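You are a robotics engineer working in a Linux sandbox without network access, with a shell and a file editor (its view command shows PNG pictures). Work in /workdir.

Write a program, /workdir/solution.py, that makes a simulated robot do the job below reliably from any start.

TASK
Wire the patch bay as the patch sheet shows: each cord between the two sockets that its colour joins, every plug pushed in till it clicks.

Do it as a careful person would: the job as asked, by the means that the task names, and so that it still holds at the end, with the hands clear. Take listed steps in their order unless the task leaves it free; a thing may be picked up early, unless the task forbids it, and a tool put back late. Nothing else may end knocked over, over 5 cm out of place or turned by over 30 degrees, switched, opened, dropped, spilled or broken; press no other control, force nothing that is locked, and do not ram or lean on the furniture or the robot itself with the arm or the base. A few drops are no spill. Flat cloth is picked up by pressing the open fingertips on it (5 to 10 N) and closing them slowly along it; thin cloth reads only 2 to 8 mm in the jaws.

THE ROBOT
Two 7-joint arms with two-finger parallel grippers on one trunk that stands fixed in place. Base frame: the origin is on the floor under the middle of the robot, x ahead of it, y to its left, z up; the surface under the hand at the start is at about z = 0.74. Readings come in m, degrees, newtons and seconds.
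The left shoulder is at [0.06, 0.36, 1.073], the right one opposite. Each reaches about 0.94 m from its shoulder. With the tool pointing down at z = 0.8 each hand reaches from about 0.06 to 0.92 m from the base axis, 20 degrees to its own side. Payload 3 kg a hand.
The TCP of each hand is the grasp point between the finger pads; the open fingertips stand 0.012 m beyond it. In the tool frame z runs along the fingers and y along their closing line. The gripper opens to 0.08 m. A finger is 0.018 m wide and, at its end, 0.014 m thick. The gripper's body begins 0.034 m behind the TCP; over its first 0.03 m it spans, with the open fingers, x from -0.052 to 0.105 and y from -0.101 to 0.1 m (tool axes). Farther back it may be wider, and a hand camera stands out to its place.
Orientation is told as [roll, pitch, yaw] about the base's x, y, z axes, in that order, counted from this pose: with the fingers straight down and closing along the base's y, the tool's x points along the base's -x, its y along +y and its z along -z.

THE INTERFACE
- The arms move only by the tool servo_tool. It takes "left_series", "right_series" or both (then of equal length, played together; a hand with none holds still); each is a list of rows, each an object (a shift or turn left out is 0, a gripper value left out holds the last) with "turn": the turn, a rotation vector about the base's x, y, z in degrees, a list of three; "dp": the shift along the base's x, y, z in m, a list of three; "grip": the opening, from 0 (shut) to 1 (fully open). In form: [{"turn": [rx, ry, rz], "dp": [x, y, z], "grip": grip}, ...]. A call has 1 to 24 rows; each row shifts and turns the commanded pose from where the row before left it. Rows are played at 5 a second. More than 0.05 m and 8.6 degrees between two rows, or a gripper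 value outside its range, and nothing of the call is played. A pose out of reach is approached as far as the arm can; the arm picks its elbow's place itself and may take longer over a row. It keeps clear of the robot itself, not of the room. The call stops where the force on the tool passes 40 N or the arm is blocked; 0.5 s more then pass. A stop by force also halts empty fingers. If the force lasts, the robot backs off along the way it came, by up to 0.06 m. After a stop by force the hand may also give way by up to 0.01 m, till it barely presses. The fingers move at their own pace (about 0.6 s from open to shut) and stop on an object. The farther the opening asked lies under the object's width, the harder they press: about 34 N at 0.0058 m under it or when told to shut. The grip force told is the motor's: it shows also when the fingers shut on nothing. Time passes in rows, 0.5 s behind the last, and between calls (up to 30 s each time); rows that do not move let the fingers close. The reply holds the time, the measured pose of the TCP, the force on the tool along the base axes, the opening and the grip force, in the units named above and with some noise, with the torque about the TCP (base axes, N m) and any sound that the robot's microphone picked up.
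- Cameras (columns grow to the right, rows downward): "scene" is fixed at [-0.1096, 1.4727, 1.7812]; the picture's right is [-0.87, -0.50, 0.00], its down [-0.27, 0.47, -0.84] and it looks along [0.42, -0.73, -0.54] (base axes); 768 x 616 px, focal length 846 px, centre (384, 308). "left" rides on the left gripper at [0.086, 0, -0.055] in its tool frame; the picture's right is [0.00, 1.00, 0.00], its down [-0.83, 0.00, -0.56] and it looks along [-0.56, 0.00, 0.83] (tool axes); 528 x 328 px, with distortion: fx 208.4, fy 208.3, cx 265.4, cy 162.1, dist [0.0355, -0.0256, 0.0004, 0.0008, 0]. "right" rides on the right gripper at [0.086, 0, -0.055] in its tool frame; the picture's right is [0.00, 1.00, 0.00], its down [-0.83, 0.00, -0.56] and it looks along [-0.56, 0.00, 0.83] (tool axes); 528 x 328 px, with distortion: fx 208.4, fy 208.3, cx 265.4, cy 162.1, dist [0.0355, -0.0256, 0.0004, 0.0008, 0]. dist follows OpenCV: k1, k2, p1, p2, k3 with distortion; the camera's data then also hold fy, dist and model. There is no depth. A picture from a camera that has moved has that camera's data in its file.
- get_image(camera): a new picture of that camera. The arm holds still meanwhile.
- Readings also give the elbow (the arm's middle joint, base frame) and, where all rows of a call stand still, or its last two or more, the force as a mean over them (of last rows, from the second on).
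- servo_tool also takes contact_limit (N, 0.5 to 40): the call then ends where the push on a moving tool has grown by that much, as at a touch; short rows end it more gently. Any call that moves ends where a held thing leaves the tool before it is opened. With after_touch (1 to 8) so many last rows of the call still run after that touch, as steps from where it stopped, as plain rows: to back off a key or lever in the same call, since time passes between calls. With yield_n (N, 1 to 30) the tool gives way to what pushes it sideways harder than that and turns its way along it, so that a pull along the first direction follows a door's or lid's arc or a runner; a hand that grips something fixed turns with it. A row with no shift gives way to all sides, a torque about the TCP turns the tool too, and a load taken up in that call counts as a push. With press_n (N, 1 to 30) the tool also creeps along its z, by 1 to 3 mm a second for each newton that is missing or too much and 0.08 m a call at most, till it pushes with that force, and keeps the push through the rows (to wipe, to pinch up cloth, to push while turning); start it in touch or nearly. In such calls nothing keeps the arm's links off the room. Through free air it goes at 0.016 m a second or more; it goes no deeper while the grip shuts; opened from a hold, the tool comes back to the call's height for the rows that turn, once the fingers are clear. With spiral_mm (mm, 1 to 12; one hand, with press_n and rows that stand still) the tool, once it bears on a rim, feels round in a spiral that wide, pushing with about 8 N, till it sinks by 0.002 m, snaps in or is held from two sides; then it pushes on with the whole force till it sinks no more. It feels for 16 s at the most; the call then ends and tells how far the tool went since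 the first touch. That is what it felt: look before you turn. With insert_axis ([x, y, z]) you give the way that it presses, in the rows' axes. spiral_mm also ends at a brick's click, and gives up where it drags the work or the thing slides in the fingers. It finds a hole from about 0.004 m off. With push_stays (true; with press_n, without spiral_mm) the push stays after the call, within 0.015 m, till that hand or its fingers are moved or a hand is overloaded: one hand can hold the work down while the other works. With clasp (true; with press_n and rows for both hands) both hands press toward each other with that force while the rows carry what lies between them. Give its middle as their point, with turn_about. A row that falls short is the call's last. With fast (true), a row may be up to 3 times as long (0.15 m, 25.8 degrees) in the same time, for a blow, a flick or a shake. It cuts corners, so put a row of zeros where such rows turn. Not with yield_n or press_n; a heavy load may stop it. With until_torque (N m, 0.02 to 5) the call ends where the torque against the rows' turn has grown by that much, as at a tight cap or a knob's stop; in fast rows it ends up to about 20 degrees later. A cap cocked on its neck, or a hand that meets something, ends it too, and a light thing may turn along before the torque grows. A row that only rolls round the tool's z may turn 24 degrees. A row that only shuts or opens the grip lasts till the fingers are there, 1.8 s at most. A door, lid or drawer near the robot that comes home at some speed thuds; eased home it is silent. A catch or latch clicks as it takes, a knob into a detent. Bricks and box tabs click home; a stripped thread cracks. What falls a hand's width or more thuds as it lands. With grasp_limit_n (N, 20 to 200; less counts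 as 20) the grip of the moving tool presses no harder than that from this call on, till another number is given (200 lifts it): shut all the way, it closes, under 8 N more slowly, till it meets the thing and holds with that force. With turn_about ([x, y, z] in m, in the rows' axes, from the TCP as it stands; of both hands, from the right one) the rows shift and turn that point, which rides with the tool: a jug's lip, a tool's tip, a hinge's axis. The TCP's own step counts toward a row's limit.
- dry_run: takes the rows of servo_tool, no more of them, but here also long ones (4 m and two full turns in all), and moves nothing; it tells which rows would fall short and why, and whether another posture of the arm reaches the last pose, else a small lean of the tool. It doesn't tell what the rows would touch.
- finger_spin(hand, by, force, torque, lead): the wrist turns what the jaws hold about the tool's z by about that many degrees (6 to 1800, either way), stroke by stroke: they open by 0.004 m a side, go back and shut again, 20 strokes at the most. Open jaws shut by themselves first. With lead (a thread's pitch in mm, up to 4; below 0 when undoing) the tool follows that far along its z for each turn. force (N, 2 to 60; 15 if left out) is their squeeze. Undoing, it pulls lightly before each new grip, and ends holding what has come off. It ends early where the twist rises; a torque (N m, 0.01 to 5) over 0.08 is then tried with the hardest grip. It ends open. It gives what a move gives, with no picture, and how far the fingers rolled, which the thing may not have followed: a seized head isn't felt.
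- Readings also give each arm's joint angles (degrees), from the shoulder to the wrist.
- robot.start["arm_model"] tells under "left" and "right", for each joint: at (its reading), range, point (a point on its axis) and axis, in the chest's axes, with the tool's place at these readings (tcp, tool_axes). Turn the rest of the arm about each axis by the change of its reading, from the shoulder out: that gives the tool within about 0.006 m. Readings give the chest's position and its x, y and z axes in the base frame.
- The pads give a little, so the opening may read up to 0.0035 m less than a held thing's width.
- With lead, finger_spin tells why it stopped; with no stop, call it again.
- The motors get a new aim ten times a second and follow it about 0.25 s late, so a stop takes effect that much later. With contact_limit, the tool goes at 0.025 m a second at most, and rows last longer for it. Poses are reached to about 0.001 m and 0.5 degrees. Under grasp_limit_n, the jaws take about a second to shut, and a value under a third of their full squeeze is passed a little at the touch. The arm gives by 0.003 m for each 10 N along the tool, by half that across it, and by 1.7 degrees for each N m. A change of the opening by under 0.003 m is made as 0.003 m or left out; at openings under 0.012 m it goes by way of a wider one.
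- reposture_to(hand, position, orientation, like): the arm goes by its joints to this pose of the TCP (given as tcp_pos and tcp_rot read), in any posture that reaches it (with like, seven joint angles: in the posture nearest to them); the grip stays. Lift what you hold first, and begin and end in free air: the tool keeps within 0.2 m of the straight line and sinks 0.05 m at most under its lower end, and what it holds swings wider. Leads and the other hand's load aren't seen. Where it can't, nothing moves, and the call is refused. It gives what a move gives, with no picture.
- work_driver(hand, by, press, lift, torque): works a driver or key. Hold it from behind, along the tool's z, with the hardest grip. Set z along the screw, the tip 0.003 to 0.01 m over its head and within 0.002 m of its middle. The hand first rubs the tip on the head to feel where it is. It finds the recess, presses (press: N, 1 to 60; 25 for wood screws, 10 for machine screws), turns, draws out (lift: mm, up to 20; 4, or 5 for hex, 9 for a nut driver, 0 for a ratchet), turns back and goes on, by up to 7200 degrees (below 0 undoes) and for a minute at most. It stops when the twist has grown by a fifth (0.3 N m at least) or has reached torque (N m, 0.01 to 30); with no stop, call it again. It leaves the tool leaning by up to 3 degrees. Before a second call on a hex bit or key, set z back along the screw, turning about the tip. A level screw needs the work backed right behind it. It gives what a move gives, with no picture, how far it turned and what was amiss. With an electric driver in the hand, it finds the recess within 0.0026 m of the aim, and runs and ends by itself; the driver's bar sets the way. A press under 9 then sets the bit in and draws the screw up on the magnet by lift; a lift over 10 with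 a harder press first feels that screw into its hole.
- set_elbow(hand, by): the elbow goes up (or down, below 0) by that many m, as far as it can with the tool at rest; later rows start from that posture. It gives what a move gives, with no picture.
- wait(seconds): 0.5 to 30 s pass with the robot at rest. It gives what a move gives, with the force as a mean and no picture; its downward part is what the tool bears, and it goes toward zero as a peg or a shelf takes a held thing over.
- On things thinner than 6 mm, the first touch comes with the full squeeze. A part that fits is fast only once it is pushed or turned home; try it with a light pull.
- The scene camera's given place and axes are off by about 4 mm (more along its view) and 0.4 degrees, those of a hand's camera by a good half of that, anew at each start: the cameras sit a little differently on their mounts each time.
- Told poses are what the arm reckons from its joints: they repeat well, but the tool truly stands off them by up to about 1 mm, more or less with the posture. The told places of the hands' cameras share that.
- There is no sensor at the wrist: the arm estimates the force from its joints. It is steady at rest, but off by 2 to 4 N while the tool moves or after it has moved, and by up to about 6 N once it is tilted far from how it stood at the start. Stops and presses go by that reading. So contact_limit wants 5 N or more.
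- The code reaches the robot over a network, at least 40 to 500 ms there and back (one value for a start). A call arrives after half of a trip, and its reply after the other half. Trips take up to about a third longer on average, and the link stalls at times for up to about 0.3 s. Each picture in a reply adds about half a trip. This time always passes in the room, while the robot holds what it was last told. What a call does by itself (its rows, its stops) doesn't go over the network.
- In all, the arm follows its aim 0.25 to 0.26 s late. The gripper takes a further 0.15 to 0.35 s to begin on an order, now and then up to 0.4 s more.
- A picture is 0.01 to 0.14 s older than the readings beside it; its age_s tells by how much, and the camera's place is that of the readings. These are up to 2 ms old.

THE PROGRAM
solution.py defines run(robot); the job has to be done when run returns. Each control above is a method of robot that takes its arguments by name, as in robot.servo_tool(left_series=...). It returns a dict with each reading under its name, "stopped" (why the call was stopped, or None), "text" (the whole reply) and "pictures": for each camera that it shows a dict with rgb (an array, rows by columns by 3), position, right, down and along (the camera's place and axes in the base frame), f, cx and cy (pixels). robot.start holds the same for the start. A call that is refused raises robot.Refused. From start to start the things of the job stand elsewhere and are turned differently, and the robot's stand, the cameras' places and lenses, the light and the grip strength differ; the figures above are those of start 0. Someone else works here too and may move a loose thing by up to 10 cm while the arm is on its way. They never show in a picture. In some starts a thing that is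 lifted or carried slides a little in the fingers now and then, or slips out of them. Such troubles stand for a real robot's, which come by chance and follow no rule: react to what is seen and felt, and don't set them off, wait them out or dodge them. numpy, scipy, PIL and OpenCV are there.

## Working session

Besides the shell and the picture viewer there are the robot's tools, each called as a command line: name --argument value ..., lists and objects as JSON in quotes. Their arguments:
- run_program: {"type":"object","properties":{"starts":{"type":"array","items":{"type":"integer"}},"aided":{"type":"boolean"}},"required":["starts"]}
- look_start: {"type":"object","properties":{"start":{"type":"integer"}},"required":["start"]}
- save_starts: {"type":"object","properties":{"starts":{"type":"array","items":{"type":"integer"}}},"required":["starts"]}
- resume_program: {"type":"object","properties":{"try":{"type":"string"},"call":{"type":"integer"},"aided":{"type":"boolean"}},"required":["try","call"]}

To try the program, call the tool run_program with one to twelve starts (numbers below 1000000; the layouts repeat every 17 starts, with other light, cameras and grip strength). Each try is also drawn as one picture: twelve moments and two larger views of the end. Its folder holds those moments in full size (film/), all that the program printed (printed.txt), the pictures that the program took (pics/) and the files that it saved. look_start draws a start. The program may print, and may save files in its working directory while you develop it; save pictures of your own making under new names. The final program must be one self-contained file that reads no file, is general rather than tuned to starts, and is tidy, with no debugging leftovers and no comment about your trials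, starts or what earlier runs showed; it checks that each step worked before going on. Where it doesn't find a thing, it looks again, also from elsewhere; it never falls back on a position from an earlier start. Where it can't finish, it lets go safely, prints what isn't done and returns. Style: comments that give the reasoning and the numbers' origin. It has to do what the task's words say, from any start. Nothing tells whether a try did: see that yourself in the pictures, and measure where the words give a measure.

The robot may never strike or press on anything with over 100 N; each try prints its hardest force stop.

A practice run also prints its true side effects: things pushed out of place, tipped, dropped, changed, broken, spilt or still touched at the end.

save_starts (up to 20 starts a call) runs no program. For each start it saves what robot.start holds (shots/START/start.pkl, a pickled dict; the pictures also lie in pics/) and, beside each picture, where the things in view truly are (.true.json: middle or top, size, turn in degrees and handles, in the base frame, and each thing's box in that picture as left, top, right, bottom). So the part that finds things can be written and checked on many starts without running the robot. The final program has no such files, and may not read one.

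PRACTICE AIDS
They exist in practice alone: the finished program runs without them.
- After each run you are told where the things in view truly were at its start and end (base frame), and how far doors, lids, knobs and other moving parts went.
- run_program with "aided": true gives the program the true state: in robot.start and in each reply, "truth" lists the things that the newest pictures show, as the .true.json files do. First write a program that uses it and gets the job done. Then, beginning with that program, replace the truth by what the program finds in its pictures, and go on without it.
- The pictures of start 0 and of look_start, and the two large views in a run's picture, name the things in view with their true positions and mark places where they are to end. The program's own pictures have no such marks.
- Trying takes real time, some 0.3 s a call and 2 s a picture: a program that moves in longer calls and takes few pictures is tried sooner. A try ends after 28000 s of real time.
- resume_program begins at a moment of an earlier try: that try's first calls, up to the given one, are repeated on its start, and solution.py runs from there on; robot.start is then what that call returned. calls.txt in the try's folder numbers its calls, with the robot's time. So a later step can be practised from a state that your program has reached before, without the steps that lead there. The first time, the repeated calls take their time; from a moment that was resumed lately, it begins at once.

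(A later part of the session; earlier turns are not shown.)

View /workdir/runs/020_start30/film.png

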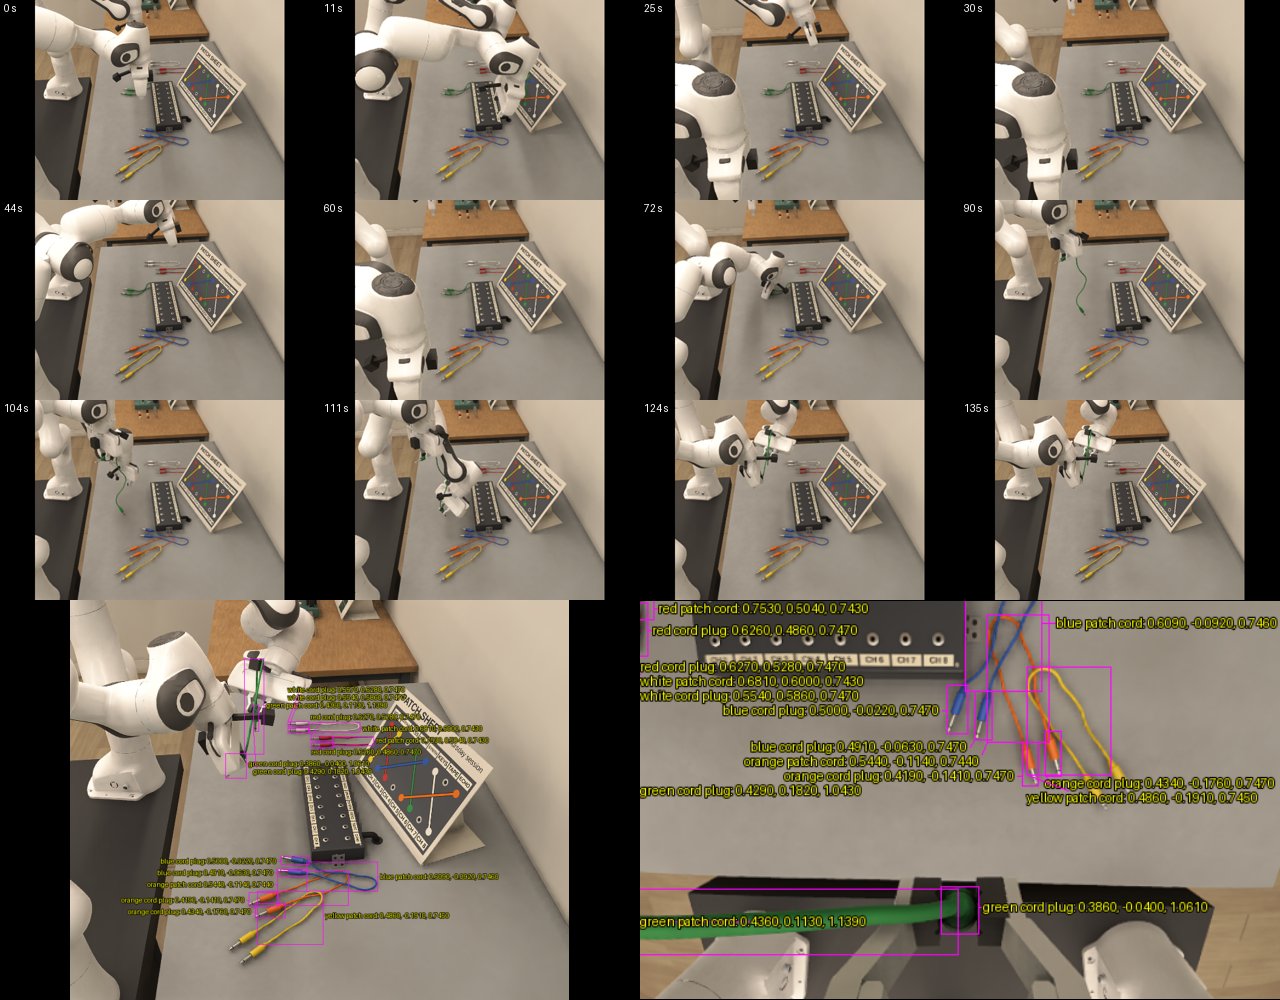

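```bash
cd /workdir && wc -l src/*.py && cat src/80_job.py
```

```text
   68 src/10_base.py
   86 src/20_view.py
  143 src/30_bay.py
   97 src/35_sheet.py
  297 src/40_plug.py
  164 src/50_arm.py
  213 src/60_plan.py
  169 src/70_rig.py
  549 src/80_job.py
 1786 total


# ---------------------------------------------------------------------------
# The job
# ---------------------------------------------------------------------------
# A cord is springy, and with one end plugged in its other end would come to rest where no hand has room. So both
# plugs are taken first: one hand picks a plug up and lets the cord hang, and the other hand takes the hanging plug.

EYE_HEIGHT = 1.12             # of a camera that looks down on the cords, its fingers at the free height
HANG_OFFSET = 0.075           # how far the stiff cord holds its hanging plug out from under the hand
ON_BARREL = (0.0115, 0.0155)  # what the jaws read on a barrel: 0.014 less the pads' give
ON_CORD = (0.002, 0.0075)
OVER_ARCHES = 1.07            # TCP height at which a held plug's tip clears the cords that are in
MOST_TOUCHES = 35             # in search of a hole; about ten find it from 0.01 m off
MOST_STEPS = 70               # the job takes 24 if all goes well


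class Job:
    def __init__(self, robot):
        self.rig = Rig(robot)
        self.bay = self.sheet = self.wiring = None
        self.seated = {}          # socket: colour
        self.colour = None        # of the cord in work
        self.goals = {}           # hand: its socket for that cord, the hand that plugs in first coming first
        self.slants = {}          # hand: {slant at which it can reach its socket: cost}
        self.holds = {}           # hand: its plug, in the tool frame
        self.widths = {}          # hand: what its jaws read when they took that plug
        self.doubted = set()      # hands whose hold won't do for plugging in
        self.ways_out = {}        # hand: poses that lead back into free air
        self.last_seen = {}       # colour: where to look first for its loose plugs
        self.failed = []          # grasps that did not work
        self.hangings = 0         # in a row, without a catch

    # -- Looking --------------------------------------------------------------

    def survey(self):
        """Find the bay, calibrate the cameras on it, read the sheet and see where the cords lie."""
        rig = self.rig
        sides = {hand: [rig.look_from(hand, [0.56, 0.42 * s, EYE_HEIGHT], 30)] for hand, s in SIDE.items()}
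        for hand, s in SIDE.items():
            sides[hand].append(rig.look_from(hand, [0.56, 0.18 * s, EYE_HEIGHT], 20))
        views = [view for pair in sides.values() for view in pair]
        readings = []
        for attempt, (hand, s) in itertools.product(range(3), SIDE.items()):
            rough = find_bay(views)
            x, y = rough.origin[:2] if rough else (0.65, 0.1 * s * attempt)
            rig.park(OTHER[hand])
            x -= 0.04 * attempt
            views.append(rig.look_from(hand, [x - 0.03, y + 0.14 * s, 1.09], 0, yaw=-70 * s))
            views.append(rig.look_from(hand, [x - 0.04, y + 0.02 * s, 1.09], 15, yaw=-20 * s))
            if len(readings) < 2:
                readings.append(rig.look_from(hand, [x - 0.06, y + 0.04 * s * attempt, 1.16], -20))
            if hand == "right" and rough and (fit := fit_bay(rough, views)):
                self.bay, rig.mounts = fit
                break
        else:
            raise Setback("the patch bay was not found")
        self.read_wiring(readings)
        for pair in sides.values():
            for view in pair:
                add_evidence(view, self.bay, self.sheet)
            self.take_stock(pair)

    def read_wiring(self, views):
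        """Two pictures have to agree on the wiring."""
        found = []
        shifts = iter([(0, 0.12), (0, -0.12), (-0.08, 0), (0.05, 0.05), (-0.08, 0.25), (-0.08, -0.25)])
        while True:
            if views:
                view = views.pop()
                view.remount(self.rig.mounts[view.hand])
            elif shift := next(shifts, None):
                camera = np.r_[self.bay.origin[:2] + shift - [0.06, 0], 1.16]
                view = self.rig.look_from(self.clear_for(camera), camera, -25)
            else:
                raise Setback("the patch sheet could not be read")
            if reading := read_sheet(view):
                if reading[1] in found:
                    self.sheet, self.wiring = reading
                    return
                found.append(reading[1])

    def clear_for(self, point, hand=None):
        """The hand for work at a point; the other one gets out of its way."""
        hand = hand or ("left" if point[1] > 0 else "right")
        self.rig.park(OTHER[hand])
        return hand

    def bare_room(self):
        return Room(self.bay, self.sheet, self.seated)

    def take_stock(self, views):
        """The loose plugs and the cords that the views show."""
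        loose = []
        for colour in self.wiring:
            if free_ends := 2 - list(self.seated.values()).count(colour):
                plugs = self.loose_plugs(views, colour)[:free_ends]
                if plugs:
                    self.last_seen[colour] = np.mean([p.middle for p in plugs if p.score > plugs[0].score - 0.3], 0)
                loose += plugs
        return Room(self.bay, self.sheet, self.seated, loose, trace_cords(*views[:2]))

    def loose_plugs(self, views, colour):
        return [plug for plug in find_plugs(views, colour) if all(
            np.linalg.norm(plug.middle - self.bay.socket(s) - SHOULDER * UP) > 0.015 for s in self.seated)]

    def look_at(self, point):
        """Two pictures from above, 0.16 m apart and askew, so that cords along x and along y both get a depth."""
        hand = self.clear_for(point)
        views = []
        for dx, dy in ((-0.08, -0.065), (0.01, 0.065)):
            camera = np.array([np.clip(point[0], 0.44, 0.64) + dx, point[1] + dy * SIDE[hand], EYE_HEIGHT])
            # The camera looks 34 degrees ahead of the fingers; the point should show a little over the middle.
            ahead = np.degrees(np.arctan2(point[0] - camera[0], EYE_HEIGHT - TABLE))
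            views.append(self.rig.look_from(hand, camera, np.clip(26 - ahead, 0, 30)))
            add_evidence(views[-1], self.bay, self.sheet)
        return views

    def locate(self, colour):
        """(room, loose plugs of that colour): first where they were last seen, then all over the table."""
        x, y, _ = self.bay.origin
        search = [(x - 0.1, y + 0.1), (x - 0.1, y - 0.1), (0.5, 0.4), (0.5, -0.4), (0.7, 0.45), (0.7, -0.45),
                  (0.38, 0.1), (0.38, -0.1), (x + 0.08, y)]
        places = ([self.last_seen[colour]] if colour in self.last_seen else []) + [np.array(p) for p in search]
        for place in places:
            for _ in range(2):
                room = self.take_stock(self.look_at(place))
                plugs = [p for p in room.loose if p.colour == colour]
                if any(p.score > 0.55 for p in plugs):
                    return room, [p for p in plugs if p.score > 0.55]
                if not plugs:
                    break
                place = plugs[0].middle + [0.03, 0.02, 0]     # a doubtful match: look again, a little from the side
        for hand in SIDE:
            self.shake_out(self.clear_for(None, hand))
        raise Setback(f"no loose {colour} plug was found")

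    def glance(self, hand):
        view = self.rig.picture(hand)
        add_evidence(view, self.bay, self.sheet)
        return view

    def examine(self):
        """Look at the seated plugs from the front, and strike off those that have come out."""
        popped, unseen, empty = self.rig.heard("pop"), set(self.seated), set()
        for half in (range(COLUMNS // 2), range(COLUMNS // 2, COLUMNS)):
            for ahead, aside in ((0.22, 0.06), (0.22, -0.06), (0.14, 0.12), (0.14, -0.12)):
                if sockets := [s for s in unseen if s[1] in half]:
                    y = np.mean([self.bay.socket(s)[1] for s in sockets]) + aside
                    hand = self.clear_for(None, "right" if half[0] else "left")
                    view = self.rig.look_from(hand, [self.bay.origin[0] - ahead, y, 1.25 - ahead], -10, yaw=-150 * aside)
                    add_evidence(view, self.bay, self.sheet)
                    unseen -= {s for s in sockets if plug_shows(view, self.seated[s], self.bay.socket(s))}
                    empty |= {s for s in sockets if find_socket(view, self.bay.socket(s), 0.003) is not None}
        note("examine", popped, list(unseen), list(empty))
        # Cords may hide a plug; one that has clicked does not come out without a sound.
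        for socket in unseen if popped else unseen & empty:
            print(f"The {self.seated.pop(socket)} plug has come out again.")

    # -- Taking hold ----------------------------------------------------------

    def pick(self):
        """Take one of the cord's plugs off the table, after a last look from close by."""
        rig, colour = self.rig, self.colour
        room, plugs = self.locate(colour)
        grasps = [grasp for plug, hand, pinch in itertools.product(plugs, SIDE, (False, True))
                  for grasp in plan_grasps(room, hand, rig.arms[hand], plug, pinch)]
        for grasp in grasps:      # a hold that doesn't suit has to be changed, and what has failed once may fail again
            grasp.cost += 0.5 * self.slants[grasp.hand].get(grasp.slant, 12) + 4 * grasp.pinch
            grasp.cost += sum(2 + 4 * (abs(grasp.slant - failed.slant) < 20) for failed in self.failed
                              if failed.pinch == grasp.pinch and np.linalg.norm(grasp.plug.middle - failed.plug.middle) < 0.015)
        if not (grasp := cheapest(grasps)):
            raise Setback(f"there is no room to take a {colour} plug")
        note("pick", colour, [p.score for p in plugs], grasp.plug.middle, grasp.hand, grasp.pose[3:], grasp.slant, grasp.opening, grasp.cost, grasp.pinch)
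        hand = self.clear_for(None, grasp.hand)
        self.failed.append(grasp)
        rig.travel(hand, shifted(grasp.pose, STAND_OFF * grasp.out), opening=grasp.opening, step=0.035)
        plug = refine([self.glance(hand)], grasp.plug, 0.003, 0.08, level=True)       # one picture can't tell the height
        note("close", plug.score, (plug.middle - grasp.plug.middle) * 1e3, angle_between(plug.pin, grasp.plug.pin))
        if plug.score < 0.45:
            raise Setback(f"the {colour} plug is no longer where it was")
        plug.middle = plug.at(FIT_SHORT)
        grasp = cheapest(g for g in plan_grasps(room, hand, rig.arms[hand], plug, grasp.pinch)
                         if g.slant == grasp.slant and rig.miss(hand, shifted(g.pose, STAND_OFF * g.out)) < 0.035)
        if not grasp:
            raise Setback(f"there is no room to take the {colour} plug")
        self.ways_out = {hand: [shifted(grasp.pose, 0.03 * grasp.out + 0.03 * UP)]}
        rig.move(hand, shifted(grasp.pose, 0.02 * grasp.out), within=0.0012, step=0.015, opening=grasp.opening)
        stopped = rig.servo(hand, grasp.pose, step=0.003, contact_limit=TOUCH)
        if stopped: note("down", rig.pose(hand) - grasp.pose)
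        if (short := rig.miss(hand, grasp.pose)) > 0.0055:        # resting on a cord, the fingers still reach the axis
            raise Setback(f"the fingers met something on their way to the {colour} plug")
        held = in_hand(rig.pose(hand), plug)
        held = Plug(colour, held.middle * [1, 0, 1], held.pin * [1, 0, 1])        # closing centres it and lines it up
        self.grip(hand, held, ON_CORD if grasp.pinch else ON_BARREL)
        if short > 0.003 or grasp.pinch:
            self.doubted.add(hand)
        self.carry({hand: self.ways_out.pop(hand)}, step=0.012)
        self.failed.pop()

    def grip(self, hand, held, widths=ON_BARREL):
        self.rig.set_opening(hand, 0)
        note("grip", self.rig.width(hand))
        peek(self.rig, hand, "taken", held)
        if not widths[0] < self.rig.width(hand) < widths[1]:
            raise Setback(f"the {hand} hand missed the {held.colour} plug")
        self.holds[hand], self.widths[hand] = held, min(self.rig.width(hand), 2 * BARREL)
        self.doubted.discard(hand)

    def has_plug(self, hand):
        return self.rig.width(hand) > 0.7 * self.widths[hand]

    def carry(self, ways, step=0.03, within=0.01, **options):
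        self.rig.go(ways, step=step, within=within, **options)
        self.check_holds()

    def check_holds(self):
        for hand, held in self.holds.items():
            self.last_seen[held.colour] = self.rig.pose(hand)[:3]
            if not self.has_plug(hand):
                raise Setback(f"the {held.colour} plug slipped out of the {hand} hand")

    def station(self, taker):
        """The spot on the table over which a hand takes a hanging plug: clear of the bay by that hand's bulk."""
        x, y, _ = self.bay.origin
        x = min(x - (0.2 if self.goals[taker][0] == BACK else 0.15), 0.47)
        return np.array([x, y / 2 + 0.03 * SIDE[OTHER[taker]], TABLE])

    def hang(self, hand):
        """Lift the whole cord, pass in front of the bay and let its free plug hang still over the station."""
        here, held = self.rig.pose(hand), self.holds[hand]
        slant = slant_of(held)
        yaw = leaning(hand, held, 90 if slant > 0 else 120 if self.goals[hand][0] == BACK else 35)
        yaw += 60 * (self.hangings % 3) * np.sign(MID_YAW[hand] - yaw)     # shows the cord's bends from another side
        # With the held plug nearly level its cord droops in a plain arc; over an upright one it would loop.
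        angles = np.array([yaw, 80 * np.sign(slant) - slant, 0])
        over = (self.station(OTHER[hand]) - HANG_OFFSET * np.sign(slant) * turn(UP, yaw)[:, 0])[:2]
        # The tip hangs 0.38 to 0.42 m below the hand. Set down, it stops swinging; lifted slowly, it stays still.
        high, down, up = (np.r_[over, TABLE + height, angles] for height in (0.46, 0.37, 0.43))
        y = SIDE[hand] * max(SIDE[hand] * here[1], -0.08)                     # high up, the other side is out of reach
        easy = np.clip([here[3], yaw], MID_YAW[hand] - 100, MID_YAW[hand] + 100)
        way = [np.r_[here[0], (2 * here[1] + y) / 3, max(here[2], 0.95), easy[0], (here[4] + high[4]) / 2, 0],
               np.r_[(here[0] + 2 * high[0]) / 3, y, high[2], easy.mean(), high[4:]], high]
        lift = 0.0008 if self.hangings else 0.0025
        self.hangings += 1
        self.carry({hand: way}, within=0.02)
        self.carry({hand: [down]}, step=0.015)
        self.carry({hand: [up]}, step=lift)

    def find_hanging(self, hand):
        """(hanging plug, its cord), from two places at the side. A second picture from each tells if it is still."""
        spot, pictures = self.station(hand) + 0.07 * UP, []
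        for inward in (55, 110)[::-1 if self.goals[hand][0] == BACK else 1]:
            angles = np.array([-SIDE[hand] * inward, -25, 0])
< truncated lines 266-288 >
...d hangs in the hand's way")
        note("take", hand, grasp.pose[3:], slant_of(grasp.held), grasp.gap, grasp.cost)
        # The hand turns about where its camera can't meet the cord.
        aside = np.r_[self.station(hand) + [-0.02, 0.2 * SIDE[hand], 0.13], grasp.pose[3], 10, 0]
        rig.move(hand, np.r_[aside[:3], rig.pose(hand)[3], 0, 0], aside, within=0.02)
        rig.straighten(hand, 0.05)
        way = rig.swerve(hand, grasp.start)
        rig.move(hand, *way, step=0.035)
        self.ways_out = {hand: [*way[::-1], aside]}
        rig.move(hand, grasp.pose, step=0.01, within=0.001)
        peek(rig, hand, "round", in_hand(rig.pose(hand), plug))
        self.grip(hand, grasp.held)
        self.ways_out, self.hangings = {}, 0
        if self.goals[hand][0] == FRONT:          # the cord is led forward, or this hand's camera would come down past it
            x, y = min(self.bay.origin[0] - 0.17, 0.47), self.bay.origin[1] / 2
            places = {hand: np.r_[x, y + 0.09 * SIDE[hand], 0.92, leaning(hand, grasp.held, 15), min(grasp.pose[4], 58), 0],
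                      carrier: np.r_[x + 0.13, y + 0.09 * SIDE[carrier], OVER_ARCHES, self.bearing(carrier)]}
            self.carry({h: rig.swerve(h, place) for h, place in places.items()}, step=0.025, within=0.03)

    def side_by_side(self, height):
        """The hands that hold the cord go in front of the bay, 0.25 m apart, the one for the back row a little ahead."""
        x, y, _ = self.bay.origin
        places = {hand: np.r_[x - (0.17 if self.goals[hand][0] == BACK else 0.21), y / 2 + 0.125 * SIDE[hand], height,
                              self.bearing(hand)] for hand in self.holds}
        self.carry({hand: self.rig.swerve(hand, place) for hand, place in places.items()}, step=0.025, within=0.02)
        for hand in self.holds:
            self.rig.straighten(hand, 0.1)

    def bearing(self, hand):
        """Turned much as at its socket, so that the cord leads away from the camera. Close to the trunk, the hand for the
        front row can lean only a little."""
        held = self.holds[hand]
        if slant_of(held) > 0:
            return np.array([leaning(hand, held, 90), -20, 0])
        if self.goals[hand][0] == BACK:
            return np.array([leaning(hand, held, 120), min(-slant_of(held), 66), 0])
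        return np.array([leaning(hand, held, 0), 20, 0])

    def let_go(self, hand):
        """Lay the held plug on the table in front of the bay, and open."""
        rig = self.rig
        if not any(socket in self.seated for socket in self.goals.values()):
            self.side_by_side(0.93)
        pose = rig.pose(hand)
        pose[0] = min(pose[0], self.bay.origin[0] - 0.16)
        below = max(self.holds.pop(hand).at(TIP)[2], 0.017)
        rig.servo(hand, pose, np.r_[pose[:2], TABLE + below + 0.008, pose[3], 0, 0], step=0.015)
        rig.set_opening(hand, FULL_OPENING / 2)
        self.shake_out(hand)
        self.hangings = 0

    def shake_out(self, hand):
        """A cord may have caught behind an empty hand's camera. Over the table, with the camera turned down, it slides off."""
        rig, (x, y, _) = self.rig, self.bay.origin
        rig.rise(hand, 0.98)
        rig.straighten(hand, 0.1)
        aside = max(SIDE[hand] * y / 2 + 0.27, SIDE[hand] * rig.pose(OTHER[hand])[1] + 0.3)
        down = np.array([min(x - 0.19, 0.46), aside * SIDE[hand], 0.98, -95 * SIDE[hand], -62, 0])
        rig.servo(hand, *rig.swerve(hand, down), opening=FULL_OPENING)
        rig.park(hand)

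    # -- Plugging in ----------------------------------------------------------

    def plan(self, hand, held):
        """How a hand gets a plug, held so, into its socket; None if it can't."""
        socket = self.goals[hand]
        room = Room(self.bay, self.sheet, {s: colour for s, colour in self.seated.items() if s != socket})
        return plan_insertion(room, hand, self.rig.arms[hand], held, socket)

    def plug_in_first(self, insertion):
        """Both hands bring the cord over the arches of those that are in, and down on either side of them. The other
        hand keeps in front and to its own side, near enough for the 0.37 m of cord to stay slack."""
        hand, other = insertion.hand, OTHER[insertion.hand]
        way = [np.r_[insertion.way_in[:2], OVER_ARCHES, insertion.pose[3], self.bearing(hand)[1:]], insertion.way_in,
               shifted(insertion.pose, HOVER * UP)]
        escort = [np.r_[pose[:2] + [-0.19, 0.11 * SIDE[other]], z, self.bearing(other)]
                  for pose, z in zip(way, (OVER_ARCHES, 1.01, 0.96))]
        self.side_by_side(OVER_ARCHES)
        for leg, step in enumerate((0.03, 0.025, 0.015)):
            self.ways_out = {hand: way[:leg][::-1], other: escort[:leg][::-1]} if leg else {}
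            self.carry({hand: [way[leg]], other: [escort[leg]]}, step=step)
        self.insert(insertion)

    def plug_in_second(self, insertion):
        hand = insertion.hand
        self.rig.straighten(hand, 0.05)
        self.carry({hand: self.rig.swerve(hand, insertion.way_in)}, step=0.02)
        self.ways_out = {hand: [insertion.way_in]}
        self.carry({hand: [shifted(insertion.pose, HOVER * UP)]}, step=0.015)
        self.insert(insertion)

    def insert(self, insertion):
        """From over the socket: find it, push the plug home and let go. A plug that is held askew would bind, so it is
        taken anew if it was not quite where it should be, or if the first push fails."""
        hand = insertion.hand
        note("plan", self.colour, insertion.socket, hand, insertion.pose[3], slant_of(self.holds[hand]), insertion.regrip, insertion.cost)
        self.doubted.add(hand)
        peek(self.rig, hand, "hover", self.holds[hand])
        self.rig.heard("snap")
        askew = self.find_hole(insertion)
        for attempt in range(5):
            if attempt or askew or insertion.regrip:
                self.take_again(insertion)
            # The spring takes 20 to 27 N, and the arm gives 0.012 m under that. Circling frees a pin that binds.
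            if attempt == 2:
                self.work_in(hand, 30)
            else:
                self.rig.servo(hand, shifted(self.rig.pose(hand), -0.027 * UP), step=0.0015, contact_limit=31 if attempt else 28)
                note("push", attempt, self.rig.pose(hand)[2] - insertion.pose[2], self.rig.reading[hand + "_wrist_force"], self.rig.reading["stopped"], self.rig.sounds)
            if self.rig.heard("snap"):
                self.seated[insertion.socket] = self.colour
                return self.release(hand)
        raise Setback(f"the {self.colour} plug did not click")

    def find_hole(self, insertion):
        """Touch down till the pin is well in; True if it did not slip in at once. The touches are light, and straight
        down: dragged over the rim, the plug would swing round in the fingers."""
        rig, hand, search = self.rig, insertion.hand, HoleSearch()
        on_rim, lean = shifted(insertion.pose, PIN_LENGTH * UP), lean_of(insertion.pose)
        axes, clear, stroke = np.array([lean, np.cross(UP, lean), UP]), 0.003, PIN_LENGTH - DETENT

        def pose_at(along, across, height):
            return shifted(on_rim, np.array([along, across, height]) @ axes)

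        def offset():
            return axes @ (rig.pose(hand) - on_rim)[:3]

        for touches in range(MOST_TOUCHES):
            along, across, rim = search.likeliest()
            height = max(clear, offset()[2])
            self.carry({hand: [pose_at(*offset()[:2], height), pose_at(along, across, height)]}, step=0.008, within=0.0007)
            rig.servo(hand, pose_at(along, across, rim - stroke), step=0.002, contact_limit=8)
            chance = search.learn(offset())
            note("peck", np.round(offset() * 1e3, 1), chance, np.round(search.likeliest() * 1e3, 1))
            clear, rim = max(clear, offset()[2] + 0.005), search.likeliest()[2]
            if chance > 0.93:
                if jammed := offset()[2] > rim - 0.014:       # the plug leans: bring the hand back over its tip
                    rig.servo(hand, pose_at(0.3 * along, across, rim - stroke), step=0.002, contact_limit=12)
                    note("ease", np.round(offset() * 1e3, 1))
                if offset()[2] > rim - 0.012:
                    self.work_in(hand, 10)
                if offset()[2] < rim - 0.008:
                    self.holds[hand].middle += rim * self.holds[hand].pin
                    return jammed or touches > 0
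        raise Setback(f"the {self.colour} plug did not find its socket")

    def take_again(self, insertion):
        """With the pin in its socket: loosen the fingers, so that the plug stands true, and take it anew."""
        rig, hand = self.rig, insertion.hand
        held = self.holds.pop(hand)
        middle = rig.pose(hand)[:3] + tool_axes(rig.pose(hand)[3:]) @ held.middle
        mouth, held = self.bay.socket(insertion.socket), ideal_hold(self.colour, STEEP_SLANT)
        short = np.clip(middle[2] - mouth[2] - SHOULDER, DETENT - 0.001, DETENT + 0.003)
        rig.set_opening(hand, OPENINGS[1])
        rig.servo(hand, holding(held, mouth + (SHOULDER + short) * UP, insertion.pose[3]), step=0.01)
        self.grip(hand, held, (ON_BARREL[0], 0.018))          # the socket may hold it a little askew
        self.doubted.add(hand)

    def work_in(self, hand, force):
        before = self.rig.pose(hand)
        reply = self.rig.call("servo_tool", **{hand + "_series": [{}] * 2}, press_n=force, spiral_mm=6, insert_axis=[0, 0, -1])
        note("press", force, reply["stopped"], self.rig.pose(hand) - before, reply.get("heard"))

    def release(self, hand):
        """Open, back off along the fingers and on to the leaning side, clear of the cords before the hand rights itself."""
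        rig, pose = self.rig, self.rig.pose(hand)
        del self.holds[hand]
        self.ways_out = {}
        rig.set_opening(hand, OPENINGS[1])
        back = shifted(pose, -0.03 * tool_axes(pose[3:])[:, 2])
        out = shifted(back, 0.09 * free_side(pose) + 0.055 * UP)
        if rig.servo(hand, back, out, step=0.015, contact_limit=SNAG) or rig.rise(hand, FREE_HEIGHT, contact_limit=SNAG):
            note("snag", rig.pose(hand) - pose)
            level = np.r_[out[:4], -10, 0]                    # the camera is under an arch; turned level, it slips out
            rig.servo(hand, level, shifted(level, 0.1 * free_side(pose)), step=0.015)
        rig.park(hand)

    def unplug(self, hand):
        """Pull a plug out again, to start over with its cord. The hand comes from above: with no cord of its own to push
        the arches aside, its camera would slip under them and hook them."""
        held = ideal_hold(self.colour, STEEP_SLANT)
        if not (insertion := self.plan(self.clear_for(None, hand), held)):
            raise Setback(f"there is no room to pull the {self.colour} plug out again")
        back = shifted(insertion.pose, -0.07 * tool_axes(insertion.pose[3:])[:, 2])
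        self.rig.travel(hand, shifted(back, 0.08 * UP), opening=OPENINGS[1], step=0.035, within=0.03)
        self.ways_out = {hand: [back, shifted(back, 0.08 * UP)]}
        self.rig.move(hand, back, insertion.pose, step=0.01, within=0.001)
        self.grip(hand, held)
        self.ways_out = {}
        del self.seated[insertion.socket]
        self.carry({hand: [shifted(insertion.pose, HOVER * UP)]}, step=0.003)
        self.rig.heard("pop")
        self.carry({hand: self.rig.swerve(hand, np.r_[insertion.pose[:2], OVER_ARCHES, self.bearing(hand)])}, step=0.02, within=0.03)
        self.side_by_side(OVER_ARCHES)

    # -- The whole job --------------------------------------------------------

    def undone(self):
        """The cords that are not wired yet, in working order."""
        return [cord for cord in working_order(self.wiring) if not all(socket in self.seated for socket in cord[1:])]

    def turn_to(self, colour, first, second):
        lead = "left" if first[1] < COLUMNS / 2 else "right"          # it leans out over its own end of the bay
        self.colour, self.goals = colour, {lead: first, OTHER[lead]: second}
        self.slants = {hand: {slant: plan.cost for slant in GOOD_SLANTS if (plan := self.plan(hand, ideal_hold(colour, slant)))}
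                       for hand in SIDE}

    def advance(self):
        """One step towards wiring the cord in work."""
        plugged = [hand for hand, socket in self.goals.items() if socket in self.seated]
        plans = {hand: hand not in self.doubted and self.plan(hand, self.holds[hand]) for hand in self.goals if hand in self.holds}
        unfit = [hand for hand, plan in plans.items() if not plan]
        if not plans:
            return self.unplug(*plugged) if plugged else self.pick()
        if len(plans) + len(plugged) == 1:
            return self.take_hanging() if self.hangings < 4 else self.let_go(*plans)
        if unfit:
            return self.let_go(unfit[0])
        return (self.plug_in_second if plugged else self.plug_in_first)(next(iter(plans.values())))

    def recover(self):
        """Back into free air, the empty hands out of the way."""
        rig, ways, self.ways_out = self.rig, self.ways_out, {}
        self.holds = {hand: held for hand, held in self.holds.items() if self.has_plug(hand)}
        for hand, way in ways.items():
            pose = rig.pose(hand)
            way.insert(0, np.r_[pose[:2], np.clip(way[0][2], pose[2], pose[2] + HOVER), pose[3:]])
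            if hand not in self.holds:
                rig.set_opening(hand, max(rig.width(hand), OPENINGS[0]))
        if ways:
            rig.play(ways, step=0.012)
        for hand in SIDE:
            if hand not in self.holds and not rig.parked(hand):
                self.shake_out(hand)

    def wire(self):
        for _ in range(MOST_STEPS):
            try:
                if not self.holds:
                    scene(self.rig)
                    if "pop" in self.rig.sounds or not self.undone():
                        self.examine()
                    if not self.undone():
                        return
                    self.turn_to(*self.undone()[0])
                    if not all(self.slants.values()):
                        return
                self.advance()
            except Setback as setback:
                print(f"Trying again: {setback}.")
                self.recover()

    def finish(self):
        for hand in list(self.holds):
            try:
                self.let_go(hand)
            except Setback:
                self.rig.set_opening(hand, FULL_OPENING)
        for hand in SIDE:
            self.rig.park(hand)


def run(robot):
    job = Job(robot)
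    try:
        job.survey()
        job.wire()
    except Setback as setback:
        print(f"No cord is wired: {setback}.")
    job.finish()
    if job.wiring:
        left = ", ".join(colour for colour, _, _ in job.undone())
        print(f"Not wired: {left}." if left else "All cords are wired.")
```

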